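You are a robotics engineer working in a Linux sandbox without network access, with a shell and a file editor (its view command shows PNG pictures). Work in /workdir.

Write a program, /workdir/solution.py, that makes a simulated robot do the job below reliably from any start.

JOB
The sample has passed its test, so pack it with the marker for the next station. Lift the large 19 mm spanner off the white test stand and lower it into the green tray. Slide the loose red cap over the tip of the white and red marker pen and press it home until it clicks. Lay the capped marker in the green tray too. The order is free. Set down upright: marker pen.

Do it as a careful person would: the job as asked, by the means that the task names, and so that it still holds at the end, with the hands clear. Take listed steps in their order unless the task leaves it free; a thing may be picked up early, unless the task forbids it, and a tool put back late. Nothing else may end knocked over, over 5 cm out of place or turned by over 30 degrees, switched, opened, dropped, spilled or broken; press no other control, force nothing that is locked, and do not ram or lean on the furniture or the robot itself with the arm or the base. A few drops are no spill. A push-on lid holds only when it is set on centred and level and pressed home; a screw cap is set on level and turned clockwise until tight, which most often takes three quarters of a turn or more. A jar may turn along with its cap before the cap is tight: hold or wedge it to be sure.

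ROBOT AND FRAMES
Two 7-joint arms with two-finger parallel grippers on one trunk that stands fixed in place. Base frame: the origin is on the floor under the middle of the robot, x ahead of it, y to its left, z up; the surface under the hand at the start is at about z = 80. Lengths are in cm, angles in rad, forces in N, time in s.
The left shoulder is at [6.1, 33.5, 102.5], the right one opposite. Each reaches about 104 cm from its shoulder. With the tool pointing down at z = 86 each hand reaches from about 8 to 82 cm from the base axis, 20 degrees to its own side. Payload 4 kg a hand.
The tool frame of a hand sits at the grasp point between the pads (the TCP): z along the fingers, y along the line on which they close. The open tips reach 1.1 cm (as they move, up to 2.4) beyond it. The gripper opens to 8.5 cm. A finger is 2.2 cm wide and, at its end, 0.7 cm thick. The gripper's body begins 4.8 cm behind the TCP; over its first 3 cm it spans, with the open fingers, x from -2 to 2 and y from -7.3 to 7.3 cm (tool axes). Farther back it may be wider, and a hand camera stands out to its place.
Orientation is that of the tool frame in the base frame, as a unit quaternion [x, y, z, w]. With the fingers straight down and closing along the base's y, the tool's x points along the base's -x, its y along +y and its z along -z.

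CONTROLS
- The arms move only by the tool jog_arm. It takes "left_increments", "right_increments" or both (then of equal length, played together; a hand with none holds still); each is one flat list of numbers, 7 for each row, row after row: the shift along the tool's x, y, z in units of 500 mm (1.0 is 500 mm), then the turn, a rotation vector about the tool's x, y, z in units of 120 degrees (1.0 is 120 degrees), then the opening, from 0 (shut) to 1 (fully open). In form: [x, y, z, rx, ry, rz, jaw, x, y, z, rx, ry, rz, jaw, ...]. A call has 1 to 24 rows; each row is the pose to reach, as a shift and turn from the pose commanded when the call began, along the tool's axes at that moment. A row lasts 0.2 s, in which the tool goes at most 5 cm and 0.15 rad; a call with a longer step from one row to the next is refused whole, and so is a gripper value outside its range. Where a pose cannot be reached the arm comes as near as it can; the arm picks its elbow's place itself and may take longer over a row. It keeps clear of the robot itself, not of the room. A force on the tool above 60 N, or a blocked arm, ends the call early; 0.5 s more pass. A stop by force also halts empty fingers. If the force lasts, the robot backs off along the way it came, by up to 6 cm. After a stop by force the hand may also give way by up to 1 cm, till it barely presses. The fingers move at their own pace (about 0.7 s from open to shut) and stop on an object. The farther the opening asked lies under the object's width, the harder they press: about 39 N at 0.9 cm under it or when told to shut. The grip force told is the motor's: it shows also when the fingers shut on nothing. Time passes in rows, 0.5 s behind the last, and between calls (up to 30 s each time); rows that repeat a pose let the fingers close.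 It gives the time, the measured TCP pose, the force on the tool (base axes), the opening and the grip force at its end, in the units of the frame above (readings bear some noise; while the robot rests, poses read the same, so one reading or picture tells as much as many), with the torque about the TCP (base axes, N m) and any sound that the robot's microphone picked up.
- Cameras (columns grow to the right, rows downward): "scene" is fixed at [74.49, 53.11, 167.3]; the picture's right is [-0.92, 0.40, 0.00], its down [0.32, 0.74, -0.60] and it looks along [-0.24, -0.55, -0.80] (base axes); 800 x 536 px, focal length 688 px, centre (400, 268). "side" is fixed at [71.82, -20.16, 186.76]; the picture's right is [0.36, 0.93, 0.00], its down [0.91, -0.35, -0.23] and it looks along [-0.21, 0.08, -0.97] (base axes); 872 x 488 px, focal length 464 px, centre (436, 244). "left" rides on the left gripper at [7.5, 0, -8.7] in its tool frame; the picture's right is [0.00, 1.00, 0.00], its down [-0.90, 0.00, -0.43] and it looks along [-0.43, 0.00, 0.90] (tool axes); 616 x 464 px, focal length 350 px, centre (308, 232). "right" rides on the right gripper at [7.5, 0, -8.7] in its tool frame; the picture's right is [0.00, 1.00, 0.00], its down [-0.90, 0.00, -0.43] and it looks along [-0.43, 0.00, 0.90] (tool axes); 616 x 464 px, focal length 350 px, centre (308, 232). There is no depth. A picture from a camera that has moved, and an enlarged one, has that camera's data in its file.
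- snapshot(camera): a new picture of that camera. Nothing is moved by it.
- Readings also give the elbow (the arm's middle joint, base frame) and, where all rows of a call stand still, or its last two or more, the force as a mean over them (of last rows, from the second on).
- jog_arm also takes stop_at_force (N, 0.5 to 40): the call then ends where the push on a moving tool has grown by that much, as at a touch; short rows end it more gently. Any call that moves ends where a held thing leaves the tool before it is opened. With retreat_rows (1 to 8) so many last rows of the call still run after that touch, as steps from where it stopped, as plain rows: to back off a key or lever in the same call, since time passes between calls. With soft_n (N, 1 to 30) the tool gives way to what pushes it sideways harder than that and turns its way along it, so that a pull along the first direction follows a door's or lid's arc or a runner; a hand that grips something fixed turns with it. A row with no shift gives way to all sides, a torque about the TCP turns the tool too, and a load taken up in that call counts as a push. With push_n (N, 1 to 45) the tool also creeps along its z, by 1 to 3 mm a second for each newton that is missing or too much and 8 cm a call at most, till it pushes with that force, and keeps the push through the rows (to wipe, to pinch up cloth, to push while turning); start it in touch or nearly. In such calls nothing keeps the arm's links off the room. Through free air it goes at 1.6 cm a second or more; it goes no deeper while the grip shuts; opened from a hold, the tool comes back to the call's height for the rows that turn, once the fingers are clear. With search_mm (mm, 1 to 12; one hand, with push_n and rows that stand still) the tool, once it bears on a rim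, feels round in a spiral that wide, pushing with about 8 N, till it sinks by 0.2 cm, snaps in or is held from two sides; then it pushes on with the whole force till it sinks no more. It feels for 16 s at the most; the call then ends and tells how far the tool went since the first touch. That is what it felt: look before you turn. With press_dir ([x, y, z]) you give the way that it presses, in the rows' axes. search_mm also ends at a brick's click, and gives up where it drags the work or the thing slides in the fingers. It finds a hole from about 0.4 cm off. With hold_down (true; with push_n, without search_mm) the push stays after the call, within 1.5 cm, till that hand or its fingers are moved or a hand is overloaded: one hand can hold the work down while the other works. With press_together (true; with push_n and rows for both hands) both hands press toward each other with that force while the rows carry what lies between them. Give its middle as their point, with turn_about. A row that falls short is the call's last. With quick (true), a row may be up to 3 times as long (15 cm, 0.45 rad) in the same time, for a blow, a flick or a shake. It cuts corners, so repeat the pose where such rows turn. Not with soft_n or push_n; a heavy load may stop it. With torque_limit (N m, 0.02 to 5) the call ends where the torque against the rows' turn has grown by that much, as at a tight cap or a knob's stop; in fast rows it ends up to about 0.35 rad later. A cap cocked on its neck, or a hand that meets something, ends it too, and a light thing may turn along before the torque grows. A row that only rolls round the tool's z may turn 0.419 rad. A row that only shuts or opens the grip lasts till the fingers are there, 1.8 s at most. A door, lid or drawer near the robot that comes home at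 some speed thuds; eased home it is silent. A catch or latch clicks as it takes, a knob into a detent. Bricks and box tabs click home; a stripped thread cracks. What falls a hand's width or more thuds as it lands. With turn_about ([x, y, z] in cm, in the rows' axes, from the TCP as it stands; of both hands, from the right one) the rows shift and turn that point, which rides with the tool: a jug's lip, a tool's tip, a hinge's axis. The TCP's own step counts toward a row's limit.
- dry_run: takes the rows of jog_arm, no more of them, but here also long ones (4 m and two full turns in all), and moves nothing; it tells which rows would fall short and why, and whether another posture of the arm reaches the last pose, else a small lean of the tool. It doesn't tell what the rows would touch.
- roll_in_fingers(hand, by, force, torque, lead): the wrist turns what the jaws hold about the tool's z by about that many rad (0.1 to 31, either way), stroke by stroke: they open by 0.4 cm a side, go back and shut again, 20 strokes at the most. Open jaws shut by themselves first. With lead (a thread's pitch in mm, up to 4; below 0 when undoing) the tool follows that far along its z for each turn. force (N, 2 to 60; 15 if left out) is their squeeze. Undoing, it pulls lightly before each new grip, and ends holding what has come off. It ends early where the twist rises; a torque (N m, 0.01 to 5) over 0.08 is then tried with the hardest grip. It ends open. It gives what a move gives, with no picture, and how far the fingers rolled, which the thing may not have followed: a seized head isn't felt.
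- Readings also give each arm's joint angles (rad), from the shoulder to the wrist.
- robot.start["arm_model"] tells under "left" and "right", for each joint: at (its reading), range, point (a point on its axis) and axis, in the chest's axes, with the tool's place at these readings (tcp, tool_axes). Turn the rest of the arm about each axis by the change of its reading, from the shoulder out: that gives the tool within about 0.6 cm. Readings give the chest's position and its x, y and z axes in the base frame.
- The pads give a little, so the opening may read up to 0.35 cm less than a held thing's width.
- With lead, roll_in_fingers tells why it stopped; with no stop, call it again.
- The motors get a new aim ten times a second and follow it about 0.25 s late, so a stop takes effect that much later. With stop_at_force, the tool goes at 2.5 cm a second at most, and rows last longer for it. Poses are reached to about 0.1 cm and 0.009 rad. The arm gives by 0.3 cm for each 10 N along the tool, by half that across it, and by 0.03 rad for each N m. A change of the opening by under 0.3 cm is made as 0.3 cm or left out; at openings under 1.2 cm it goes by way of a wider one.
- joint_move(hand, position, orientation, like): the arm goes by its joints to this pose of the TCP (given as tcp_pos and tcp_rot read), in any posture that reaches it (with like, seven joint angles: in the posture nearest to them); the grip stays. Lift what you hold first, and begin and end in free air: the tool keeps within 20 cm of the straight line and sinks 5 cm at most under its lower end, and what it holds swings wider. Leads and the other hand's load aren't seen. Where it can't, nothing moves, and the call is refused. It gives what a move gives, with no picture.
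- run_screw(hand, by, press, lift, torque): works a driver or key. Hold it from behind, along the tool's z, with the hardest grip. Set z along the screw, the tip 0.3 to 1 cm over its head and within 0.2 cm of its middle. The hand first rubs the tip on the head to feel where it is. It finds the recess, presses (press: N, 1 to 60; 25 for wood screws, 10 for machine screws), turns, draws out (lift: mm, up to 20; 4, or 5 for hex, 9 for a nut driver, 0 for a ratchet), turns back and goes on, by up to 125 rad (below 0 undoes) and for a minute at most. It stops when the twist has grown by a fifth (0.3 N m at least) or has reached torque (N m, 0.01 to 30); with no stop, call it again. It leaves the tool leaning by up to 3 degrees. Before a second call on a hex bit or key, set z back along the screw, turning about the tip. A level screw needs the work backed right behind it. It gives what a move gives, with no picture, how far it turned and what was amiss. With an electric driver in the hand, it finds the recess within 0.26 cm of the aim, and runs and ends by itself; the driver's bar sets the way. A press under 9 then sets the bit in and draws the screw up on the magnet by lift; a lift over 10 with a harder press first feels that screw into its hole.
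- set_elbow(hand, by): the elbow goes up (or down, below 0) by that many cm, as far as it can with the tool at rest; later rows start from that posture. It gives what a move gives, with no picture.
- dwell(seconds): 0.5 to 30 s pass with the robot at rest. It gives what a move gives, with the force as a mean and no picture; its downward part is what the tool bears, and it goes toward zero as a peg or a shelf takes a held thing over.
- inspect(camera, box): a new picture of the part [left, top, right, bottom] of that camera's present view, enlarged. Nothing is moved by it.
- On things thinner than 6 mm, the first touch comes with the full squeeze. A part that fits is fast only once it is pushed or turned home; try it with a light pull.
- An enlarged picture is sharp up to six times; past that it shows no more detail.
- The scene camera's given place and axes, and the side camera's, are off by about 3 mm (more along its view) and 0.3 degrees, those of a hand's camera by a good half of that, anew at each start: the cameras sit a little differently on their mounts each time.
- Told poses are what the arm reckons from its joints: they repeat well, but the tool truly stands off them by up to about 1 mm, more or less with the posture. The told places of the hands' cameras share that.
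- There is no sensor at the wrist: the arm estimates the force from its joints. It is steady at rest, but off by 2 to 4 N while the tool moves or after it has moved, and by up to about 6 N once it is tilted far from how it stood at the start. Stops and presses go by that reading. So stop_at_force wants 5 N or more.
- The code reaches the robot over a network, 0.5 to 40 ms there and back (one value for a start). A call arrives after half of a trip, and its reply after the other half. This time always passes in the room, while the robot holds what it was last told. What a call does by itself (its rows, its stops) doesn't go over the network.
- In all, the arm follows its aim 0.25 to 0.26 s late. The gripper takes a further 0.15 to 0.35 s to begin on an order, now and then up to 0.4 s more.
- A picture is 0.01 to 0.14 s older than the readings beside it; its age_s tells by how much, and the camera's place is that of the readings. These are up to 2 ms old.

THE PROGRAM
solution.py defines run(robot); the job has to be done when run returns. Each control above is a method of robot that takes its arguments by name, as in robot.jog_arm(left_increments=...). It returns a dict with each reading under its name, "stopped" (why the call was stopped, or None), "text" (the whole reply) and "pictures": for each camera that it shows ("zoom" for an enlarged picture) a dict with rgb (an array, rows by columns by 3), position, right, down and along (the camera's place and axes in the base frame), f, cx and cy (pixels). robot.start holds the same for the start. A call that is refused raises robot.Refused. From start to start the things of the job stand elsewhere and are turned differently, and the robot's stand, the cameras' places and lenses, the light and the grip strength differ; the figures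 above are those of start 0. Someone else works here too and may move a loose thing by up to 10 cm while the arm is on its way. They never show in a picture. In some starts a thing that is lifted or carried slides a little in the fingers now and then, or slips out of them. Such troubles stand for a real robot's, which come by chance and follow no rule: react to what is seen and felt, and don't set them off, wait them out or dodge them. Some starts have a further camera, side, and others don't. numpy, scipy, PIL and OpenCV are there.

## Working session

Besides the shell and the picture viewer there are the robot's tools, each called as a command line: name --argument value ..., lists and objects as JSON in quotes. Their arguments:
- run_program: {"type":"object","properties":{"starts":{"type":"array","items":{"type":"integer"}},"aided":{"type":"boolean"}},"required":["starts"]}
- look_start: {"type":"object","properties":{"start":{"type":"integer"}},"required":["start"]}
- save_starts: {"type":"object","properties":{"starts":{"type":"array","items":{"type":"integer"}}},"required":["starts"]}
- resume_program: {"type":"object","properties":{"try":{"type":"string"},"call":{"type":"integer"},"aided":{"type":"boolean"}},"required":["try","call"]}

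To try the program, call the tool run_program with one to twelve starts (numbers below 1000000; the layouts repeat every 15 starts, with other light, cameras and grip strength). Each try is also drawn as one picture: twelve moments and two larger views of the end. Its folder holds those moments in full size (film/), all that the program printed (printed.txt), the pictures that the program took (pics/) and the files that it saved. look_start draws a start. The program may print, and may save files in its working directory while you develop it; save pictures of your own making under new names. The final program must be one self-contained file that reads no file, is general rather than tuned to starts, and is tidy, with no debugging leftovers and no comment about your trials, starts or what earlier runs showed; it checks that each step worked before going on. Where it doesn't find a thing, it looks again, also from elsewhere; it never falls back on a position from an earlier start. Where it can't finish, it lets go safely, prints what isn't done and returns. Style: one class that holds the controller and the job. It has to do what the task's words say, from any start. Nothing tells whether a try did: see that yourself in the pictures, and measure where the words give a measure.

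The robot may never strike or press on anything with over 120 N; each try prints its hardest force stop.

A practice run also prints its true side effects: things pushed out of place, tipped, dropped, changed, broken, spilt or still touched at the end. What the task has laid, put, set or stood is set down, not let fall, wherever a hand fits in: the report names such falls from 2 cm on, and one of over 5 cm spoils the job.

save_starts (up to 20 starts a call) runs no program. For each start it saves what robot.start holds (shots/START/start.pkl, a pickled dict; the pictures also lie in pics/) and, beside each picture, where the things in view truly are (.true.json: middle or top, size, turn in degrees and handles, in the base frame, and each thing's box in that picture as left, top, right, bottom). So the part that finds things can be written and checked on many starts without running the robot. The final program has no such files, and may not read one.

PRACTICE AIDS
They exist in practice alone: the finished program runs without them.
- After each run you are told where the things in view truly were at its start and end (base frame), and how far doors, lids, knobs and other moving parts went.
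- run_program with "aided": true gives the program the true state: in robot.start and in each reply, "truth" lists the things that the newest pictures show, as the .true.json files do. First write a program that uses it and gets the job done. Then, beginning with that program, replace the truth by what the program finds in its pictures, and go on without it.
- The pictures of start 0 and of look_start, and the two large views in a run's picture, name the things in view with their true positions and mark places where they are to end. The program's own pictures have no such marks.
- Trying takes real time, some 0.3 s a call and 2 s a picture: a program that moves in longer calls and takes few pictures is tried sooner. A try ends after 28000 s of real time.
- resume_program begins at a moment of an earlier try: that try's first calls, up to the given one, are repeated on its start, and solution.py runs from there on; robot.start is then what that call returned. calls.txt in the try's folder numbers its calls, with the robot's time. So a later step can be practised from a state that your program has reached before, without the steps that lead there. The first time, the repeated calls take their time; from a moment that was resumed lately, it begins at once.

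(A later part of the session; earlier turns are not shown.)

```bash
cd /workdir; wc runs/010_start0/log.txt; sed -n 60,200p runs/010_start0/log.txt | cut -c1-190
```

```text
  485 13498 68549 runs/010_start0/log.txt
#143 167s sight_joint [ 9.46 -0.21  0.01] cpu 0.2
#146 168s sight_joint [ 9.5  -0.16 -0.09] cpu 0.3
#149 169s sight_joint [ 9.45 -0.19 -0.03] cpu 0.2
   #150 jog left ['stop_at_force'] [47.37, 7.58, 95.52] F [-0.3, 1.7, 2.1] w 1.8 
   #151 jog left ['push_n', 'press_dir'] [45.24, 3.69, 91.5] F [0.1, 0.3, 1.3] w 1.8 
#153 179s look_in_hand left True grip (-6.55 0.00 8.95 h-180.0 e-46.6) at (58.93 8.93 94.38 h60.7 e41.7) [0.16, 0.16, 0.16] true ([50.2, 11.2, 98.7], 143.0, 46, 153) cpu 0.2
#154 179s look_in_hand right True grip (-0.04 0.00 2.75 h-0.0 e2.3) at (54.62 2.43 86.10 h61.4 e41.6) [0.31, 0.31, 0.3] true ([54.7, 2.4, 86.2], 1.0, 47, 154) cpu 0.2
#157 180s sight_joint [ 9.54 -0.13 -1.27] cpu 0.3
#160 181s sight_joint [ 9.51 -0.16 -0.03] cpu 0.3
#163 182s sight_joint [ 9.48 -0.21  0.07] cpu 0.3
#166 183s sight_joint [ 9.6  -0.11  0.02] cpu 0.3
   #167 jog left ['stop_at_force'] [46.69, 7.59, 95.77] F [0.0, 0.3, 1.4] w 1.8 
   #168 jog left ['push_n', 'press_dir'] [44.57, 3.78, 91.75] F [-0.7, 1.1, 0.6] w 1.8 
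>> Setback: the cap doesn't click home.
#169 193s meeting (55.00 2.00 88.00 h120.0 e25.0) right z [ 0.    0.51 -0.86] left z [-0.26 -0.74 -0.62] cpu 0.2
   #171 jog left [] [49.52, 12.13, 121.62] F [-1.9, -0.2, 1.1] w 1.8 left hand out of reach, approached as far as the arm can: row 14 (row 14: joint 6, 7 at its end (1 is at the shoulder); s
>> Setback: the left arm fell short.
#171 201s meeting (55.00 2.00 88.00 h120.0 e25.0) right z [ 0.    0.51 -0.86] left z [-0.26 -0.74 -0.62] cpu 0.2
   #173 jog left [] [49.45, 12.28, 121.42] F [-1.4, -0.2, 1.4] w 1.8 left hand out of reach, approached as far as the arm can: row 1 (row 1: joint 6, 7 at its end (1 is at the shoulder); sho
>> Setback: the left arm fell short.
#173 203s meeting (55.00 2.00 88.00 h120.0 e25.0) right z [ 0.    0.51 -0.86] left z [-0.26 -0.74 -0.62] cpu 0.2
   #175 jog left [] [49.51, 12.38, 121.22] F [-1.7, 0.1, 1.3] w 1.8 left hand out of reach, approached as far as the arm can: row 1 (row 1: joint 6, 7 at its end (1 is at the shoulder); shor
>> Setback: the left arm fell short.
#175 204s meeting (55.00 2.00 88.00 h120.0 e25.0) right z [ 0.    0.51 -0.86] left z [-0.26 -0.74 -0.62] cpu 0.2
   #177 jog left [] [49.49, 12.51, 121.01] F [-1.1, -0.1, 1.5] w 1.8 left hand out of reach, approached as far as the arm can: row 1 (row 1: joint 6, 7 at its end (1 is at the shoulder); sho
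>> Setback: the left arm fell short.
   #178 dry left hand would fall short: row 1, 2, 3, 4, 5, 6, 7, 8, 9, 10, 11, 12, 13, 14, 15 (row 1: joint 6, 7 at its end (1 is at the shoulder); short by 1.6 cm and 0.07 rad; another post
   #179 dry left hand would fall short: row 1, 2, 3, 4, 5, 6, 7, 8, 9, 10, 11, 12, 13, 14, 15 (row 1: joint 6, 7 at its end (1 is at the shoulder); short by 1.4 cm and 0.07 rad; another post
   #180 dry left hand would fall short: row 1, 2, 3, 4, 5, 6, 7, 8, 9, 10, 11, 12, 13, 14, 15, 16 (row 1: joint 6, 7 at its end (1 is at the shoulder); short by 1.6 cm and 0.087 rad; another
   #181 dry left hand would fall short: row 1, 2, 3, 4, 5, 6, 7, 8, 9, 10, 11, 12, 13, 14, 15, 16 (row 1: joint 6, 7 at its end (1 is at the shoulder); short by 1.6 cm and 0.087 rad; another
   #182 dry left hand would fall short: row 1, 2, 3, 4, 5, 6, 7, 8, 9, 10, 11, 12, 13, 14, 15, 16, 17, 18, 19, 20, 21, 22 (row 1: joint 6, 7 at its end (1 is at the shoulder); short by 0.8 c
   #183 dry left hand would fall short: row 1, 2, 3, 4, 5, 6, 7, 8, 9, 10, 11, 12, 13, 14, 15, 16 (row 1: joint 6, 7 at its end (1 is at the shoulder); short by 1.8 cm and 0.087 rad; another
#183 206s put left tray=False False tray(56.39 21.73 80.00 h7.3 e0.0) spanner(77.98 -27.88 85.81 h-83.5 e1.2) cpu 0.2
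#190 209s look_in_hand right True grip (-0.04 0.00 2.82 h0.0 e1.5) at (54.02 0.99 84.39 h60.3 e0.7) [0.32, 0.32, 0.32] true ([54.0, 1.1, 84.5], -29.0, 88, 190) cpu 0.3
   #193 jog right ['stop_at_force'] [53.9, 0.94, 84.66] F [-0.5, -0.6, -0.9] w 1.51 
   #194 jog right ['stop_at_force'] [54.02, 0.91, 83.61] F [-0.2, 0.1, 2.6] w 1.51 stopped in row 10 (right hand): the force on the tool changed by as much as was asked; the commanded pose n
#196 218s put right tray=False True tray(56.39 21.73 80.00 h7.3 e0.0) spanner(77.98 -27.88 85.81 h-83.5 e1.2) marker(54.00 1.00 80.90 h60.0 e0.0) cpu 0.7
#197 221s best_grasp left spanner None cpu 0.1
#197 221s pick left spanner False  cpu 0.1
#198 221s best_grasp right spanner tool (77.13 -23.69 86.99 h93.7 e-10.9) z [ 0.29 -0.16 -0.94] in thing [-4.23 -0.36  1.27] crowd 0.00 cpu 0.1
#203 225s search spanner (77.86 -27.80 85.81 h-82.7 e0.0) [0.29, 0.14, 0.14, 0.15] n4 true ([78.2, -27.9, 85.6], -82.0, 0, 203) cpu 2.6
   #205 jog right ['stop_at_force'] [76.9, -23.57, 87.0] F [-0.7, 1.9, 1.5] w 4.03 
#208 236s pick right spanner True grip (-3.90 0.00 2.07 h180.0 e9.8) w 1.65 cpu 2.9
   #209 dry left hand would fall short: row 1, 2, 3, 4, 5, 6, 7, 8, 9, 10, 11, 12, 13, 14, 15, 16, 17, 18, 19, 20, 21, 22 (row 1: joint 6, 7 at its end (1 is at the shoulder); short by 0.6 c
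   #210 dry left hand would fall short: row 1, 2, 3, 4, 5, 6, 7, 8, 9, 10, 11, 12, 13, 14, 15, 16, 17, 18, 19, 20, 21, 22 (row 1: joint 6, 7 at its end (1 is at the shoulder); short by 0.6 c
   #211 dry left hand would fall short: row 1, 2, 3, 4, 5, 6, 7, 8, 9, 10, 11, 12, 13, 14, 15, 16, 17, 18, 19, 20, 21, 22 (row 1: joint 6, 7 at its end (1 is at the shoulder); short by 0.6 c
   #212 dry left hand would fall short: row 1, 2, 3, 4, 5, 6, 7, 8, 9, 10, 11, 12, 13, 14, 15, 16, 17, 18, 19, 20, 21, 22 (row 1: joint 6, 7 at its end (1 is at the shoulder); short by 0.6 c
   #213 dry left hand would fall short: row 1, 2, 3, 4, 5, 6, 7, 8, 9, 10, 11, 12, 13, 14, 15, 16, 17, 18, 19, 20, 21, 22 (row 1: joint 6, 7 at its end (1 is at the shoulder); short by 0.9 c
#213 236s put left tray=True False tray(56.39 21.73 80.00 h7.3 e0.0) marker(54.00 1.00 80.90 h60.0 e0.0) cpu 0.2
   #214 dry left hand would fall short: row 1, 2, 3, 4, 5, 6, 7, 8, 9, 10, 11, 12, 13, 14, 15, 16, 17, 18 (row 1: joint 6, 7 at its end (1 is at the shoulder); short by 1.7 cm and 0.07 rad; 
   #215 dry left hand would fall short: row 1, 2, 3, 4, 5, 6, 7, 8, 9, 10, 11, 12, 13, 14, 15, 16, 17, 18 (row 1: joint 6, 7 at its end (1 is at the shoulder); short by 1.7 cm and 0.087 rad;
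   #216 dry left hand would fall short: row 1, 2, 3, 4, 5, 6, 7, 8, 9, 10, 11, 12, 13, 14, 15, 16, 17, 18 (row 1: joint 6, 7 at its end (1 is at the shoulder); short by 1.7 cm and 0.07 rad; 
   #217 dry left hand would fall short: row 1, 2, 3, 4, 5, 6, 7, 8, 9, 10, 11, 12, 13, 14, 15, 16, 17, 18 (row 1: joint 6, 7 at its end (1 is at the shoulder); short by 1.8 cm and 0.087 rad;
   #218 dry left hand would fall short: row 1, 2, 3, 4, 5, 6, 7, 8, 9, 10, 11, 12, 13, 14, 15, 16, 17, 18 (row 1: joint 6, 7 at its end (1 is at the shoulder); short by 1.6 cm and 0.052 rad;
   #219 dry left hand would fall short: row 1, 2, 3, 4, 5, 6, 7, 8, 9, 10, 11, 12, 13, 14, 15, 16, 17, 18, 19 (row 1: joint 6, 7 at its end (1 is at the shoulder); short by 1.8 cm and 0.052 
#219 236s put left tray=False False tray(56.39 21.73 80.00 h7.3 e0.0) marker(54.00 1.00 80.90 h60.0 e0.0) cpu 0.2
>> Setback: there is no place for the spanner.
   #220 dry left hand would fall short: row 1, 2, 3, 4, 5, 6, 7, 8, 9, 10, 11, 12, 13, 14, 15, 16, 17, 18, 19, 20, 21, 22 (row 1: joint 6, 7 at its end (1 is at the shoulder); short by 0.6 c
   #221 dry left hand would fall short: row 1, 2, 3, 4, 5, 6, 7, 8, 9, 10, 11, 12, 13, 14, 15, 16, 17, 18, 19, 20, 21, 22 (row 1: joint 6, 7 at its end (1 is at the shoulder); short by 0.6 c
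   #222 dry left hand would fall short: row 1, 2, 3, 4, 5, 6, 7, 8, 9, 10, 11, 12, 13, 14, 15, 16, 17, 18, 19, 20, 21, 22 (row 1: joint 6, 7 at its end (1 is at the shoulder); short by 0.6 c
   #223 dry left hand would fall short: row 1, 2, 3, 4, 5, 6, 7, 8, 9, 10, 11, 12, 13, 14, 15, 16, 17, 18, 19, 20, 21, 22 (row 1: joint 6, 7 at its end (1 is at the shoulder); short by 0.6 c
   #224 dry left hand would fall short: row 1, 2, 3, 4, 5, 6, 7, 8, 9, 10, 11, 12, 13, 14, 15, 16, 17, 18, 19, 20, 21, 22 (row 1: joint 6, 7 at its end (1 is at the shoulder); short by 0.9 c
#224 236s put left tray=True False tray(56.39 21.73 80.00 h7.3 e0.0) marker(54.00 1.00 80.90 h60.0 e0.0) cpu 0.2
   #225 dry left hand would fall short: row 1, 2, 3, 4, 5, 6, 7, 8, 9, 10, 11, 12, 13, 14, 15, 16, 17, 18 (row 1: joint 6, 7 at its end (1 is at the shoulder); short by 1.7 cm and 0.07 rad; 
   #226 dry left hand would fall short: row 1, 2, 3, 4, 5, 6, 7, 8, 9, 10, 11, 12, 13, 14, 15, 16, 17, 18 (row 1: joint 6, 7 at its end (1 is at the shoulder); short by 1.7 cm and 0.087 rad;
   #227 dry left hand would fall short: row 1, 2, 3, 4, 5, 6, 7, 8, 9, 10, 11, 12, 13, 14, 15, 16, 17, 18 (row 1: joint 6, 7 at its end (1 is at the shoulder); short by 1.7 cm and 0.07 rad; 
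   #228 dry left hand would fall short: row 1, 2, 3, 4, 5, 6, 7, 8, 9, 10, 11, 12, 13, 14, 15, 16, 17, 18 (row 1: joint 6, 7 at its end (1 is at the shoulder); short by 1.8 cm and 0.087 rad;
   #229 dry left hand would fall short: row 1, 2, 3, 4, 5, 6, 7, 8, 9, 10, 11, 12, 13, 14, 15, 16, 17, 18 (row 1: joint 6, 7 at its end (1 is at the shoulder); short by 1.6 cm and 0.052 rad;
   #230 dry left hand would fall short: row 1, 2, 3, 4, 5, 6, 7, 8, 9, 10, 11, 12, 13, 14, 15, 16, 17, 18, 19 (row 1: joint 6, 7 at its end (1 is at the shoulder); short by 1.8 cm and 0.052 
#230 236s put left tray=False False tray(56.39 21.73 80.00 h7.3 e0.0) marker(54.00 1.00 80.90 h60.0 e0.0) cpu 0.2
>> Setback: there is no place for the spanner.
   #231 dry left hand would fall short: row 1, 2, 3, 4, 5, 6, 7, 8, 9, 10, 11, 12, 13, 14, 15, 16, 17, 18, 19, 20, 21, 22 (row 1: joint 6, 7 at its end (1 is at the shoulder); short by 0.6 c
   #232 dry left hand would fall short: row 1, 2, 3, 4, 5, 6, 7, 8, 9, 10, 11, 12, 13, 14, 15, 16, 17, 18, 19, 20, 21, 22 (row 1: joint 6, 7 at its end (1 is at the shoulder); short by 0.6 c
   #233 dry left hand would fall short: row 1, 2, 3, 4, 5, 6, 7, 8, 9, 10, 11, 12, 13, 14, 15, 16, 17, 18, 19, 20, 21, 22 (row 1: joint 6, 7 at its end (1 is at the shoulder); short by 0.6 c
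   #234 dry left hand would fall short: row 1, 2, 3, 4, 5, 6, 7, 8, 9, 10, 11, 12, 13, 14, 15, 16, 17, 18, 19, 20, 21, 22 (row 1: joint 6, 7 at its end (1 is at the shoulder); short by 0.6 c
   #235 dry left hand would fall short: row 1, 2, 3, 4, 5, 6, 7, 8, 9, 10, 11, 12, 13, 14, 15, 16, 17, 18, 19, 20, 21, 22 (row 1: joint 6, 7 at its end (1 is at the shoulder); short by 0.9 c
#235 236s put left tray=True False tray(56.39 21.73 80.00 h7.3 e0.0) marker(54.00 1.00 80.90 h60.0 e0.0) cpu 0.2
   #236 dry left hand would fall short: row 1, 2, 3, 4, 5, 6, 7, 8, 9, 10, 11, 12, 13, 14, 15, 16, 17, 18 (row 1: joint 6, 7 at its end (1 is at the shoulder); short by 1.7 cm and 0.07 rad; 
   #237 dry left hand would fall short: row 1, 2, 3, 4, 5, 6, 7, 8, 9, 10, 11, 12, 13, 14, 15, 16, 17, 18 (row 1: joint 6, 7 at its end (1 is at the shoulder); short by 1.7 cm and 0.087 rad;
   #238 dry left hand would fall short: row 1, 2, 3, 4, 5, 6, 7, 8, 9, 10, 11, 12, 13, 14, 15, 16, 17, 18 (row 1: joint 6, 7 at its end (1 is at the shoulder); short by 1.7 cm and 0.07 rad; 
   #239 dry left hand would fall short: row 1, 2, 3, 4, 5, 6, 7, 8, 9, 10, 11, 12, 13, 14, 15, 16, 17, 18 (row 1: joint 6, 7 at its end (1 is at the shoulder); short by 1.8 cm and 0.087 rad;
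   #240 dry left hand would fall short: row 1, 2, 3, 4, 5, 6, 7, 8, 9, 10, 11, 12, 13, 14, 15, 16, 17, 18 (row 1: joint 6, 7 at its end (1 is at the shoulder); short by 1.6 cm and 0.052 rad;
   #241 dry left hand would fall short: row 1, 2, 3, 4, 5, 6, 7, 8, 9, 10, 11, 12, 13, 14, 15, 16, 17, 18, 19 (row 1: joint 6, 7 at its end (1 is at the shoulder); short by 1.8 cm and 0.052 
#241 236s put left tray=False False tray(56.39 21.73 80.00 h7.3 e0.0) marker(54.00 1.00 80.90 h60.0 e0.0) cpu 0.2
>> Setback: there is no place for the spanner.
   #242 dry left hand would fall short: row 1, 2, 3, 4, 5, 6, 7, 8, 9, 10, 11, 12, 13, 14, 15, 16, 17, 18, 19, 20, 21, 22 (row 1: joint 6, 7 at its end (1 is at the shoulder); short by 0.6 c
   #243 dry left hand would fall short: row 1, 2, 3, 4, 5, 6, 7, 8, 9, 10, 11, 12, 13, 14, 15, 16, 17, 18, 19, 20, 21, 22 (row 1: joint 6, 7 at its end (1 is at the shoulder); short by 0.6 c
   #244 dry left hand would fall short: row 1, 2, 3, 4, 5, 6, 7, 8, 9, 10, 11, 12, 13, 14, 15, 16, 17, 18, 19, 20, 21, 22 (row 1: joint 6, 7 at its end (1 is at the shoulder); short by 0.6 c
   #245 dry left hand would fall short: row 1, 2, 3, 4, 5, 6, 7, 8, 9, 10, 11, 12, 13, 14, 15, 16, 17, 18, 19, 20, 21, 22 (row 1: joint 6, 7 at its end (1 is at the shoulder); short by 0.6 c
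   #246 dry left hand would fall short: row 1, 2, 3, 4, 5, 6, 7, 8, 9, 10, 11, 12, 13, 14, 15, 16, 17, 18, 19, 20, 21, 22 (row 1: joint 6, 7 at its end (1 is at the shoulder); short by 0.9 c
#246 236s put left tray=True False tray(56.39 21.73 80.00 h7.3 e0.0) marker(54.00 1.00 80.90 h60.0 e0.0) cpu 0.2
   #247 dry left hand would fall short: row 1, 2, 3, 4, 5, 6, 7, 8, 9, 10, 11, 12, 13, 14, 15, 16, 17, 18 (row 1: joint 6, 7 at its end (1 is at the shoulder); short by 1.7 cm and 0.07 rad; 
   #248 dry left hand would fall short: row 1, 2, 3, 4, 5, 6, 7, 8, 9, 10, 11, 12, 13, 14, 15, 16, 17, 18 (row 1: joint 6, 7 at its end (1 is at the shoulder); short by 1.7 cm and 0.087 rad;
   #249 dry left hand would fall short: row 1, 2, 3, 4, 5, 6, 7, 8, 9, 10, 11, 12, 13, 14, 15, 16, 17, 18 (row 1: joint 6, 7 at its end (1 is at the shoulder); short by 1.7 cm and 0.07 rad; 
   #250 dry left hand would fall short: row 1, 2, 3, 4, 5, 6, 7, 8, 9, 10, 11, 12, 13, 14, 15, 16, 17, 18 (row 1: joint 6, 7 at its end (1 is at the shoulder); short by 1.8 cm and 0.087 rad;
   #251 dry left hand would fall short: row 1, 2, 3, 4, 5, 6, 7, 8, 9, 10, 11, 12, 13, 14, 15, 16, 17, 18 (row 1: joint 6, 7 at its end (1 is at the shoulder); short by 1.6 cm and 0.052 rad;
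   #252 dry left hand would fall short: row 1, 2, 3, 4, 5, 6, 7, 8, 9, 10, 11, 12, 13, 14, 15, 16, 17, 18, 19 (row 1: joint 6, 7 at its end (1 is at the shoulder); short by 1.8 cm and 0.052 
#252 236s put left tray=False False tray(56.39 21.73 80.00 h7.3 e0.0) marker(54.00 1.00 80.90 h60.0 e0.0) cpu 0.2
>> Setback: there is no place for the spanner.
   #253 dry left hand would fall short: row 1, 2, 3, 4, 5, 6, 7, 8, 9, 10, 11, 12, 13, 14, 15, 16, 17, 18, 19, 20, 21, 22 (row 1: joint 6, 7 at its end (1 is at the shoulder); short by 0.6 c
   #254 dry left hand would fall short: row 1, 2, 3, 4, 5, 6, 7, 8, 9, 10, 11, 12, 13, 14, 15, 16, 17, 18, 19, 20, 21, 22 (row 1: joint 6, 7 at its end (1 is at the shoulder); short by 0.6 c
   #255 dry left hand would fall short: row 1, 2, 3, 4, 5, 6, 7, 8, 9, 10, 11, 12, 13, 14, 15, 16, 17, 18, 19, 20, 21, 22 (row 1: joint 6, 7 at its end (1 is at the shoulder); short by 0.6 c
   #256 dry left hand would fall short: row 1, 2, 3, 4, 5, 6, 7, 8, 9, 10, 11, 12, 13, 14, 15, 16, 17, 18, 19, 20, 21, 22 (row 1: joint 6, 7 at its end (1 is at the shoulder); short by 0.6 c
   #257 dry left hand would fall short: row 1, 2, 3, 4, 5, 6, 7, 8, 9, 10, 11, 12, 13, 14, 15, 16, 17, 18, 19, 20, 21, 22 (row 1: joint 6, 7 at its end (1 is at the shoulder); short by 0.9 c
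#257 236s put left tray=True False tray(56.39 21.73 80.00 h7.3 e0.0) marker(54.00 1.00 80.90 h60.0 e0.0) cpu 0.2
   #258 dry left hand would fall short: row 1, 2, 3, 4, 5, 6, 7, 8, 9, 10, 11, 12, 13, 14, 15, 16, 17, 18 (row 1: joint 6, 7 at its end (1 is at the shoulder); short by 1.7 cm and 0.07 rad; 
   #259 dry left hand would fall short: row 1, 2, 3, 4, 5, 6, 7, 8, 9, 10, 11, 12, 13, 14, 15, 16, 17, 18 (row 1: joint 6, 7 at its end (1 is at the shoulder); short by 1.7 cm and 0.087 rad;
   #260 dry left hand would fall short: row 1, 2, 3, 4, 5, 6, 7, 8, 9, 10, 11, 12, 13, 14, 15, 16, 17, 18 (row 1: joint 6, 7 at its end (1 is at the shoulder); short by 1.7 cm and 0.07 rad; 
   #261 dry left hand would fall short: row 1, 2, 3, 4, 5, 6, 7, 8, 9, 10, 11, 12, 13, 14, 15, 16, 17, 18 (row 1: joint 6, 7 at its end (1 is at the shoulder); short by 1.8 cm and 0.087 rad;
   #262 dry left hand would fall short: row 1, 2, 3, 4, 5, 6, 7, 8, 9, 10, 11, 12, 13, 14, 15, 16, 17, 18 (row 1: joint 6, 7 at its end (1 is at the shoulder); short by 1.6 cm and 0.052 rad;
   #263 dry left hand would fall short: row 1, 2, 3, 4, 5, 6, 7, 8, 9, 10, 11, 12, 13, 14, 15, 16, 17, 18, 19 (row 1: joint 6, 7 at its end (1 is at the shoulder); short by 1.8 cm and 0.052 
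#263 236s put left tray=False False tray(56.39 21.73 80.00 h7.3 e0.0) marker(54.00 1.00 80.90 h60.0 e0.0) cpu 0.2
>> Setback: there is no place for the spanner.
   #264 dry left hand would fall short: row 1, 2, 3, 4, 5, 6, 7, 8, 9, 10, 11, 12, 13, 14, 15, 16, 17, 18, 19, 20, 21, 22 (row 1: joint 6, 7 at its end (1 is at the shoulder); short by 0.6 c
   #265 dry left hand would fall short: row 1, 2, 3, 4, 5, 6, 7, 8, 9, 10, 11, 12, 13, 14, 15, 16, 17, 18, 19, 20, 21, 22 (row 1: joint 6, 7 at its end (1 is at the shoulder); short by 0.6 c
   #266 dry left hand would fall short: row 1, 2, 3, 4, 5, 6, 7, 8, 9, 10, 11, 12, 13, 14, 15, 16, 17, 18, 19, 20, 21, 22 (row 1: joint 6, 7 at its end (1 is at the shoulder); short by 0.6 c
   #267 dry left hand would fall short: row 1, 2, 3, 4, 5, 6, 7, 8, 9, 10, 11, 12, 13, 14, 15, 16, 17, 18, 19, 20, 21, 22 (row 1: joint 6, 7 at its end (1 is at the shoulder); short by 0.6 c
   #268 dry left hand would fall short: row 1, 2, 3, 4, 5, 6, 7, 8, 9, 10, 11, 12, 13, 14, 15, 16, 17, 18, 19, 20, 21, 22 (row 1: joint 6, 7 at its end (1 is at the shoulder); short by 0.9 c
#268 236s put left tray=True False tray(56.39 21.73 80.00 h7.3 e0.0) marker(54.00 1.00 80.90 h60.0 e0.0) cpu 0.2
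   #269 dry left hand would fall short: row 1, 2, 3, 4, 5, 6, 7, 8, 9, 10, 11, 12, 13, 14, 15, 16, 17, 18 (row 1: joint 6, 7 at its end (1 is at the shoulder); short by 1.7 cm and 0.07 rad; 
   #270 dry left hand would fall short: row 1, 2, 3, 4, 5, 6, 7, 8, 9, 10, 11, 12, 13, 14, 15, 16, 17, 18 (row 1: joint 6, 7 at its end (1 is at the shoulder); short by 1.7 cm and 0.087 rad;
   #271 dry left hand would fall short: row 1, 2, 3, 4, 5, 6, 7, 8, 9, 10, 11, 12, 13, 14, 15, 16, 17, 18 (row 1: joint 6, 7 at its end (1 is at the shoulder); short by 1.7 cm and 0.07 rad; 
   #272 dry left hand would fall short: row 1, 2, 3, 4, 5, 6, 7, 8, 9, 10, 11, 12, 13, 14, 15, 16, 17, 18 (row 1: joint 6, 7 at its end (1 is at the shoulder); short by 1.8 cm and 0.087 rad;
   #273 dry left hand would fall short: row 1, 2, 3, 4, 5, 6, 7, 8, 9, 10, 11, 12, 13, 14, 15, 16, 17, 18 (row 1: joint 6, 7 at its end (1 is at the shoulder); short by 1.6 cm and 0.052 rad;
   #274 dry left hand would fall short: row 1, 2, 3, 4, 5, 6, 7, 8, 9, 10, 11, 12, 13, 14, 15, 16, 17, 18, 19 (row 1: joint 6, 7 at its end (1 is at the shoulder); short by 1.8 cm and 0.052 
#274 236s put left tray=False False tray(56.39 21.73 80.00 h7.3 e0.0) marker(54.00 1.00 80.90 h60.0 e0.0) cpu 0.2
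>> Setback: there is no place for the spanner.
   #275 dry left hand would fall short: row 1, 2, 3, 4, 5, 6, 7, 8, 9, 10, 11, 12, 13, 14, 15, 16, 17, 18 (row 1: joint 6, 7 at its end (1 is at the shoulder); short by 1.7 cm and 0.07 rad; 
   #276 dry left hand would fall short: row 1, 2, 3, 4, 5, 6, 7, 8, 9, 10, 11, 12, 13, 14, 15, 16, 17, 18 (row 1: joint 6, 7 at its end (1 is at the shoulder); short by 1.7 cm and 0.087 rad;
   #277 dry left hand would fall short: row 1, 2, 3, 4, 5, 6, 7, 8, 9, 10, 11, 12, 13, 14, 15, 16, 17, 18 (row 1: joint 6, 7 at its end (1 is at the shoulder); short by 1.7 cm and 0.07 rad; 
   #278 dry left hand would fall short: row 1, 2, 3, 4, 5, 6, 7, 8, 9, 10, 11, 12, 13, 14, 15, 16, 17, 18 (row 1: joint 6, 7 at its end (1 is at the shoulder); short by 1.8 cm and 0.087 rad;
   #279 dry left hand would fall short: row 1, 2, 3, 4, 5, 6, 7, 8, 9, 10, 11, 12, 13, 14, 15, 16, 17, 18 (row 1: joint 6, 7 at its end (1 is at the shoulder); short by 1.6 cm and 0.052 rad;
   #280 dry left hand would fall short: row 1, 2, 3, 4, 5, 6, 7, 8, 9, 10, 11, 12, 13, 14, 15, 16, 17, 18, 19 (row 1: joint 6, 7 at its end (1 is at the shoulder); short by 1.8 cm and 0.052 
#280 236s put left tray=False False tray(56.39 21.73 80.00 h7.3 e0.0) marker(54.00 1.00 80.90 h60.0 e0.0) cpu 0.2
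#287 245s look_in_hand right True grip (-4.16 0.00 1.23 h180.0 e9.4) at (47.76 -13.13 84.92 h-90.2 e0.7) [0.22, 0.24, 0.24] true ([48.1, -13.2, 83.8], -90.0, 0, 287) cpu 0.7
   #290 jog right ['stop_at_force'] [47.86, -8.71, 82.83] F [0.3, 2.1, 0.4] w 1.65 stopped in row 5 (right hand): the force on the tool changed by as much as was asked; the commanded pose no
   #291 jog right ['stop_at_force'] [47.86, -8.71, 82.82] F [0.5, 1.7, 0.9] w 1.65 stopped in row 4 (right hand): the force on the tool changed by as much as was asked; the commanded pose no
>> Setback: the spanner met something on its way down.
   #294 dry left hand would fall short: row 1, 2, 3, 4, 5, 6, 7, 8, 9, 10, 11, 12, 13, 14, 15, 16, 17, 18, 19, 20, 21, 22 (row 1: joint 6, 7 at its end (1 is at the shoulder); short by 0.3 c
   #295 dry left hand would fall short: row 1, 2, 3, 4, 5, 6, 7, 8, 9, 10, 11, 12, 13, 14, 15, 16, 17, 18, 19, 20, 21, 22 (row 1: joint 6, 7 at its end (1 is at the shoulder); short by 0.3 c
   #296 dry left hand would fall short: row 1, 2, 3, 4, 5, 6, 7, 8, 9, 10, 11, 12, 13, 14, 15, 16, 17, 18, 19, 20, 21, 22 (row 1: joint 6, 7 at its end (1 is at the shoulder); short by 0.3 c
```

View /workdir/start0/pics/000_scene.png

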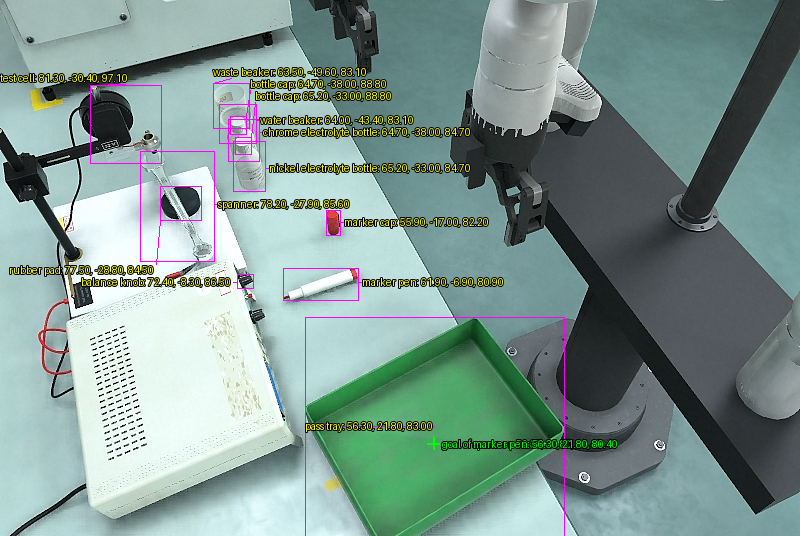

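```bash
cd /workdir; grep -v ' dry ' runs/010_start0/log.txt | sed -n '1,62p' | cut -c1-200
```

```text
#12 17s search tray (56.39 21.73 80.00 h7.3 e0.0) [0.41, 0.41, 0.41, 0.41] n8 true ([56.3, 21.8, 83.0], 8.0, 0, 12) cpu 2.5
#12 17s search cap (55.88 -16.94 82.20 h0.0 e90.0) [0.28, 0.16, 0.16, 0.18] n8 true ([55.9, -17.0, 82.2], -90.0, 0, 12) cpu 1.4
#12 17s search marker (61.89 -6.72 80.90 h0.2 e0.0) [0.2, 0.14, 0.11, 0.14] n8 true ([61.9, -6.9, 80.9], -90.0, 90, 12) cpu 6.1
#12 17s search spanner (77.98 -27.88 85.81 h-83.5 e1.2) [0.24, 0.11, 0.11, 0.13] n8 true ([78.2, -27.9, 85.6], -82.0, 0, 12) cpu 10.9
#12 17s survey pad [ 77.29544454 -28.63733389  85.31217238] cpu 22.0
#13 17s best_grasp left cap tool (55.83 -16.91 83.50 h-30.0 e10.0) z [ 0.15 -0.09 -0.98] in thing [1.3  0.03 0.05] crowd 0.00 cpu 0.1
#18 44s search cap (55.90 -16.89 82.20 h0.0 e90.0) [0.27, 0.21, 0.2, 0.2] n4 true ([55.9, -17.0, 82.2], -90.0, 0, 18) cpu 0.6
   #20 jog left ['stop_at_force'] [55.81, -16.86, 83.46] F [-1.4, 1.1, 1.0] w 4.03 
#23 53s pick left cap True grip (-0.13 0.00 1.29 h0.0 e-80.1) w 1.8 cpu 0.9
#27 59s best_grasp right marker tool (61.75 -6.72 82.53 h0.2 e5.0) z [ 0.09  0.   -1.  ] in thing [-0.14  0.    1.63] crowd 0.19 cpu 0.1
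#31 62s search marker (61.74 -6.85 82.40 h-0.1 e-0.2) [0.29, 0.29, 0.18, 0.14] n3 true ([61.9, -6.9, 80.9], -90.0, 90, 31) cpu 1.3
#32 62s best_grasp right marker tool (61.65 -6.85 83.55 h-0.1 e4.8) z [ 0.08 -0.   -1.  ] in thing [-0.1   0.    1.14] crowd 0.00 cpu 0.1
#36 64s search marker (61.74 -6.86 82.40 h-0.4 e-0.7) [0.28, 0.18, 0.14, 0.13] n3 true ([61.9, -6.9, 80.9], -90.0, 90, 36) cpu 1.4
   #38 jog right ['stop_at_force'] [61.57, -6.78, 83.53] F [-0.8, -0.8, -0.8] w 4.03 
#41 74s pick right marker True grip (-0.06 0.00 1.16 h-0.0 e4.9) w 1.59 cpu 3.3
#41 74s meeting (55.00 2.00 88.00 h90.0 e45.0) right z [-0.26  0.74 -0.62] left z [ 0.17 -0.67 -0.73] cpu 0.2
#44 81s look_in_hand left True grip (-0.44 0.00 1.00 h-0.0 e-57.7) at (54.73 11.30 97.54 h62.2 e35.7) [0.18, 0.21, 0.19] true ([55.1, 11.3, 97.3], -36.0, 45, 44) cpu 0.2
#45 81s look_in_hand right True grip (0.04 0.00 1.65 h-0.0 e10.3) at (54.87 2.36 87.83 h91.4 e39.8) [0.21, 0.22, 0.13] true ([54.6, 3.1, 87.2], 3.0, 44, 45) cpu 0.3
#48 84s sight_joint [ 9.68 -1.21 -0.77] cpu 0.3
#51 85s sight_joint [9.72 0.11 0.15] cpu 0.3
#54 86s sight_joint [ 9.62 -0.12  0.58] cpu 0.3
#57 87s sight_joint [9.51 0.01 0.29] cpu 0.3
   #58 jog left ['stop_at_force'] [53.44, 8.46, 93.18] F [-2.1, 1.6, 0.8] w 1.8 stopped in row 12 (left hand): the force on the tool changed by as much as was asked; the commanded pose now lies on the
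   #59 jog left ['stop_at_force'] [53.41, 8.15, 92.93] F [-1.4, 0.8, -0.8] w 1.8 stopped in row 5 (left hand): the force on the tool changed by as much as was asked; the commanded pose now lies on the
#61 93s look_in_hand left True grip (-0.19 0.00 0.87 h-0.0 e-58.9) at (53.81 10.59 94.49 h92.3 e38.8) [0.25, 0.25, 0.23] true ([54.1, 10.4, 94.3], -23.0, 49, 61) cpu 0.2
#62 93s look_in_hand right True grip (-0.09 0.00 2.63 h-0.0 e5.1) at (54.73 2.53 86.68 h89.7 e44.0) [0.23, 0.28, 0.13] true ([54.7, 2.6, 86.7], 3.0, 45, 62) cpu 0.2
#65 94s sight_joint [ 9.39 -1.   -0.69] cpu 0.3
#68 96s sight_joint [9.76 0.2  0.95] cpu 0.3
#71 96s sight_joint [ 9.5  -0.12 -0.91] cpu 0.3
#74 98s sight_joint [ 9.52 -0.07  0.03] cpu 0.3
   #75 jog left ['stop_at_force'] [53.7, 7.59, 92.82] F [0.4, 1.1, 0.6] w 1.8 stopped in row 13 (left hand): the force on the tool changed by as much as was asked; the commanded pose now lies on the r
   #76 jog left ['stop_at_force'] [53.75, 7.32, 92.52] F [0.2, 1.2, 0.1] w 1.8 stopped in row 5 (left hand): the force on the tool changed by as much as was asked; the commanded pose now lies on the r
   #77 jog left ['search_mm', 'push_n', 'press_dir'] [53.58, 5.99, 90.23] F [-1.3, -0.2, -0.7] w 1.8 the left tool went since the first touch: [-0.14, -1.12, -2.0] | stopped in row 10 (right hand): th
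>> Setback: the marker slipped out of the right hand.
#84 111s search marker (55.12 -1.25 82.56 h85.2 e1.4) [0.25, 0.25, 0.15, 0.25] n4 true ([55.1, -1.3, 80.9], -5.0, 90, 84) cpu 1.7
#87 116s best_grasp right marker tool (55.12 -1.28 83.70 h85.2 e1.4) z [ 0.    0.02 -1.  ] in thing [0.   0.   1.15] crowd 0.00 cpu 0.1
#92 118s search marker (54.99 -1.38 82.38 h85.2 e0.2) [0.24, 0.14, 0.24, 0.14] n4 true ([55.1, -1.3, 80.9], -5.0, 90, 92) cpu 1.3
   #94 jog right ['stop_at_force'] [54.97, -1.33, 83.5] F [-1.0, 0.1, -0.2] w 4.0 
#97 128s pick right marker True grip (-0.00 0.00 1.18 h-0.0 e0.0) w 1.57 cpu 3.7
#97 128s meeting (55.00 2.00 88.00 h60.0 e45.0) right z [-0.13  0.78 -0.61] left z [ 0.18 -0.59 -0.79] cpu 0.2
#100 132s look_in_hand left True grip (-0.49 0.00 1.18 h-0.0 e-60.0) at (58.71 9.59 97.85 h61.3 e45.6) [0.24, 0.24, 0.1] true ([59.1, 9.7, 97.8], -45.0, 38, 100) cpu 0.2
#101 132s look_in_hand right True grip (0.04 0.00 1.67 h0.0 e7.1) at (54.98 2.48 87.70 h64.4 e38.8) [0.23, 0.23, 0.14] true ([54.8, 3.2, 87.1], 1.0, 45, 101) cpu 0.2
#104 134s sight_joint [ 9.66 -1.21 -0.94] cpu 0.3
#107 135s sight_joint [9.88 0.27 0.72] cpu 0.3
#110 136s sight_joint [ 9.37 -0.12 -0.19] cpu 0.3
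#113 137s sight_joint [ 9.64 -0.06 -0.13] cpu 0.3
   #114 jog left ['stop_at_force'] [56.94, 8.7, 94.11] F [0.0, 0.6, 1.4] w 1.8 stopped in row 9 (left hand): the force on the tool changed by as much as was asked; the commanded pose now lies on the r
   #115 jog left ['stop_at_force'] [56.85, 8.41, 93.83] F [-0.1, 0.6, 1.1] w 1.8 stopped in row 5 (left hand): the force on the tool changed by as much as was asked; the commanded pose now lies on the
#117 143s look_in_hand left True grip (-0.46 0.00 1.01 h-0.0 e-57.0) at (57.63 9.75 94.91 h61.4 e36.6) [0.15, 0.23, 0.23] true ([58.0, 9.7, 94.7], -39.0, 46, 117) cpu 0.2
#118 143s look_in_hand right True grip (-0.07 0.00 2.66 h0.0 e1.3) at (54.71 2.76 86.57 h60.7 e43.2) [0.24, 0.31, 0.31] true ([54.8, 2.8, 86.7], 1.0, 46, 118) cpu 0.2
#121 144s sight_joint [ 9.7  -1.18 -0.87] cpu 0.3
#124 145s sight_joint [9.87 0.11 1.19] cpu 0.3
#127 147s sight_joint [ 9.34 -0.14 -1.11] cpu 0.3
#130 148s sight_joint [ 9.68  0.13 -0.34] cpu 0.3
   #131 jog left ['stop_at_force'] [56.78, 7.91, 93.88] F [-0.5, 0.8, 0.6] w 1.8 stopped in row 9 (left hand): the force on the tool changed by as much as was asked; the commanded pose now lies on the
   #132 jog left ['stop_at_force'] [56.68, 7.72, 93.53] F [0.0, 1.0, 1.3] w 1.8 stopped in row 5 (left hand): the force on the tool changed by as much as was asked; the commanded pose now lies on the 
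#134 153s look_in_hand left True grip (-6.29 0.00 8.12 h-180.0 e-47.2) at (53.32 3.03 88.91 h159.7 e31.6) [-0.0, -0.0, 0.15] true ([58.1, 8.7, 94.4], -43.0, 40, 134) cpu 0.2
#135 153s look_in_hand right True grip (-0.04 0.00 2.69 h0.0 e2.0) at (54.63 2.39 86.14 h61.2 e41.8) [0.32, 0.32, 0.32] true ([54.7, 2.4, 86.2], 1.0, 47, 135) cpu 0.3
#140 166s sight_joint [ 9.37 -0.12 -1.16] cpu 0.3
#143 167s sight_joint [ 9.46 -0.21  0.01] cpu 0.2
#146 168s sight_joint [ 9.5  -0.16 -0.09] cpu 0.3
#149 169s sight_joint [ 9.45 -0.19 -0.03] cpu 0.2
```

```bash
cd /workdir; grep -v ' dry ' runs/010_start0/log.txt | awk -F'#' '{split($2,a," "); if (a[1]+0>290 || $0 ~ /^>>/) print}' | grep -v 'put left' | grep -v 'no place' | cut -c1-170 | sed -n '8,70p'; grep -m3 '#171' runs/010_start0/log.txt; grep -A0 '^171' runs/010_start0/calls.txt | cut -c1-300
```

```text
>> Setback: the spanner met something on its way down.
#303 255s search tray (55.72 22.17 80.00 h7.6 e0.0) [0.31, 0.31, 0.31, 0.31] n4 true ([56.3, 21.8, 83.0], 8.0, 0, 303) cpu 1.3
#306 261s best_grasp right marker tool (54.07 1.12 82.53 h60.0 e-5.0) z [-0.04 -0.08 -1.  ] in thing [0.14 0.   1.63] crowd 0.02 cpu 0.1
#311 267s search marker (58.51 -0.79 82.29 h69.7 e0.5) [0.01, 0.3, 0.3, 0.18] n3 true ([58.9, -0.8, 80.9], -20.0, 90, 311) cpu 1.2
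#312 267s best_grasp right marker tool (57.97 -1.14 83.61 h64.0 e-18.7) z [ 0.13 -0.4  -0.91] in thing [-0.5   0.38  1.32] crowd 0.67 cpu 0.1
#317 271s search marker (58.56 -0.80 82.46 h68.5 e3.5) [0.21, 0.17, 0.17, 0.23] n4 true ([58.9, -0.8, 80.9], -20.0, 90, 317) cpu 1.7
   #319 jog right ['stop_at_force'] [58.06, -1.17, 83.77] F [-0.1, 3.2, 1.2] w 4.03 
>> Setback: the spanner slipped out of the right hand.
#323 281s best_grasp right marker tool (58.54 -0.86 83.61 h68.5 e3.5) z [ 0.02  0.06 -1.  ] in thing [ 0.   -0.    1.15] crowd 0.00 cpu 0.1
#328 283s search marker (59.11 -0.97 82.52 h68.9 e1.9) [0.3, 0.2, 0.14, 0.17] n4 true ([59.3, -0.9, 80.9], -21.0, 90, 328) cpu 2.1
   #330 jog right ['stop_at_force'] [59.09, -0.94, 83.62] F [-1.4, -0.1, -0.2] w 4.09 
>> Setback: the right hand didn't get hold of the marker.
#340 297s search marker (58.26 -0.54 82.44 h69.6 e1.9) [0.22, 0.22, 0.12, 0.13] n4 true ([58.3, -0.5, 80.9], 160.0, 90, 340) cpu 1.9
#341 297s best_grasp right marker tool (58.24 -0.58 83.59 h69.6 e1.9) z [ 0.01  0.03 -1.  ] in thing [ 0.   -0.    1.15] crowd 0.00 cpu 0.1
#346 301s search marker (58.19 -0.51 82.61 h69.5 e1.6) [0.28, 0.17, 0.14, 0.28] n4 true ([58.3, -0.5, 80.9], 160.0, 90, 346) cpu 1.7
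   #348 jog right ['stop_at_force'] [58.23, -0.63, 83.78] F [0.1, 1.2, 1.7] w 4.03 
>> Setback: the right hand didn't get hold of the marker.
#358 314s search marker (59.18 -0.73 82.56 h70.1 e1.4) [0.23, 0.15, 0.12, 0.13] n4 true ([59.3, -0.8, 80.9], -20.0, 90, 358) cpu 1.9
#359 314s best_grasp right marker tool (59.17 -0.76 83.71 h70.1 e1.4) z [ 0.01  0.02 -1.  ] in thing [0.   0.   1.15] crowd 0.00 cpu 0.1
#364 318s search marker (59.09 -0.81 82.58 h69.7 e1.4) [0.27, 0.19, 0.14, 0.17] n4 true ([59.3, -0.8, 80.9], -20.0, 90, 364) cpu 1.8
   #366 jog right ['stop_at_force'] [59.07, -0.86, 83.71] F [-0.4, -1.6, -1.1] w 4.03 
>> Setback: the right hand didn't get hold of the marker.
#376 332s search marker (59.07 -0.73 82.48 h69.2 e1.6) [0.21, 0.17, 0.12, 0.21] n4 true ([59.2, -0.8, 80.9], -21.0, 90, 376) cpu 1.8
#377 332s best_grasp right marker tool (59.06 -0.76 83.62 h69.2 e1.6) z [ 0.01  0.03 -1.  ] in thing [-0.    0.    1.15] crowd 0.00 cpu 0.1
#382 336s search marker (58.98 -0.76 82.55 h69.0 e1.3) [0.28, 0.14, 0.17, 0.19] n4 true ([59.2, -0.8, 80.9], -21.0, 90, 382) cpu 2.0
   #384 jog right ['stop_at_force'] [58.97, -0.72, 83.67] F [-0.9, 0.3, 1.2] w 4.0 
   #386 jog right [] [59.1, -0.66, 84.19] F [-0.9, 0.1, 0.4] w 0.0 stopped in row 1 (right hand): the held thing left the tool; the commanded pose is now the measured one
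>> Setback: the right arm was stopped: stopped in row 1 (right hand): the held thing left the tool; the commanded pose is now the measured one.
#388 346s best_grasp right marker tool (58.98 -0.79 83.70 h69.0 e1.3) z [ 0.01  0.02 -1.  ] in thing [ 0.   -0.    1.15] crowd 0.00 cpu 0.1
#393 348s search marker (59.06 -0.73 82.55 h69.1 e1.4) [0.27, 0.23, 0.15, 0.17] n4 true ([59.2, -0.7, 80.9], -21.0, 90, 393) cpu 1.8
   #395 jog right ['stop_at_force'] [59.06, -0.7, 83.65] F [-1.0, -0.3, 1.3] w 3.97 
>> Setback: the right hand didn't get hold of the marker.
#410 362s search spanner (48.14 -14.24 80.79 h-91.8 e-4.5) [0.19, 0.14, 0.21, 0.13] n3 true ([48.4, -14.3, 80.5], -90.0, 0, 410) cpu 2.3
#411 367s best_grasp left spanner None cpu 0.1
#411 367s pick left spanner False  cpu 2.7
#412 367s best_grasp right spanner tool (48.14 -14.38 82.53 h88.2 e4.5) z [ 0.    0.08 -1.  ] in thing [ 0.   -0.    1.74] crowd 0.00 cpu 0.1
#416 371s search spanner (48.11 -14.24 81.36 h-90.2 e-3.4) [0.29, 0.29, 0.12, 0.12] n3 true ([48.4, -14.3, 80.5], -90.0, 0, 416) cpu 2.3
   #418 jog right ['stop_at_force'] [48.04, -14.32, 83.03] F [-0.7, 1.8, 0.1] w 4.03 
>> Setback: the right hand didn't get hold of the spanner.
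#427 385s search spanner (49.40 -14.38 81.51 h-83.5 e0.2) [0.3, 0.3, 0.13, 0.13] n3 true ([49.5, -14.3, 80.5], -83.0, 0, 427) cpu 2.3
#428 390s best_grasp left spanner None cpu 0.1
#428 390s pick left spanner False  cpu 2.6
#429 390s best_grasp right spanner tool (49.40 -14.38 82.66 h-83.5 e0.2) z [ 0. -0. -1.] in thing [ 0.   -0.    1.15] crowd 0.00 cpu 0.1
#433 394s search spanner (49.58 -14.13 81.98 h-82.9 e-1.2) [0.24, 0.13, 0.21, 0.14] n3 true ([49.5, -14.3, 80.5], -83.0, 0, 433) cpu 2.2
   #435 jog right ['stop_at_force'] [49.6, -14.08, 83.14] F [-1.6, 0.5, -1.2] w 4.03 
>> Setback: the right hand didn't get hold of the spanner.
#444 410s search spanner (50.08 -14.19 81.63 h-80.3 e0.1) [0.31, 0.31, 0.22, 0.16] n3 true ([50.2, -14.2, 80.5], -80.0, 0, 444) cpu 1.7
#445 414s best_grasp left spanner None cpu 0.0
#445 414s pick left spanner False  cpu 1.9
#446 414s best_grasp right spanner tool (50.08 -14.19 82.78 h-80.3 e0.1) z [ 0. -0. -1.] in thing [0.   0.   1.15] crowd 0.00 cpu 0.1
#450 418s search spanner (50.14 -14.26 81.60 h-79.9 e0.5) [0.23, 0.23, 0.12, 0.09] n3 true ([50.2, -14.2, 80.5], -80.0, 0, 450) cpu 2.3
   #452 jog right ['stop_at_force'] [50.14, -14.25, 82.79] F [-0.2, 0.5, 0.2] w 4.03 
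#455 428s pick right spanner True grip (0.00 0.00 1.23 h0.0 e0.2) w 1.57 cpu 2.6
#465 437s look_in_hand left True grip (-7.24 0.00 9.22 h180.0 e-46.4) at (54.70 22.83 89.38 h-134.7 e0.0) [0.17, 0.17, 0.17] true ([54.1, 22.3, 100.0], -18.0, 36, 465) cp
#465 437s search tray (55.73 22.15 80.00 h7.2 e0.0) [0.28, 0.28, 0.28, 0.28] n3 true ([56.3, 21.8, 83.0], 8.0, 0, 465) cpu 0.9
   #468 jog left ['stop_at_force'] [54.67, 21.25, 93.5] F [0.2, -0.6, 0.6] w 1.8 
   #469 jog left ['stop_at_force'] [54.54, 21.2, 91.86] F [-0.3, -0.1, -0.5] w 1.8 
#471 449s put right tray=True False tray(55.73 22.15 80.00 h7.2 e0.0) cap(55.88 22.28 80.90 h-140.8 e0.0) cpu 0.0
#476 450s look_in_hand right True grip (-0.03 0.00 0.33 h-0.0 e-1.9) at (52.00 -8.95 84.93 h-90.3 e1.9) [0.15, 0.17, 0.17] true ([52.0, -8.9, 82.9], -90.0, 1, 476) cpu 0.
   #479 jog right ['stop_at_force'] [51.99, -9.06, 82.83] F [-0.3, -0.6, -2.0] w 1.57 stopped in row 6 (right hand): the force on the tool changed by as much as was asked
   #480 jog right ['stop_at_force'] [52.02, -9.05, 82.84] F [-0.5, -0.5, -1.8] w 1.57 stopped in row 2 (right hand): the force on the tool changed by as much as was asked
   #481 jog right ['stop_at_force'] [52.01, -9.07, 82.83] F [-0.9, 0.0, -2.6] w 1.57 stopped in row 4 (right hand): the force on the tool changed by as much as was asked;
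>> Setback: the spanner met something on its way down.
   #171 jog left [] [49.52, 12.13, 121.62] F [-1.9, -0.2, 1.1] w 1.8 left hand out of reach, approached as far as the arm can: row 14 (row 14: joint 6, 7 at its end (1 is at the shoulder); short by 0.5 cm and 0.122 rad)
#171 201s meeting (55.00 2.00 88.00 h120.0 e25.0) right z [ 0.    0.51 -0.86] left z [-0.26 -0.74 -0.62] cpu 0.2
171 201.1 s jog_arm
```

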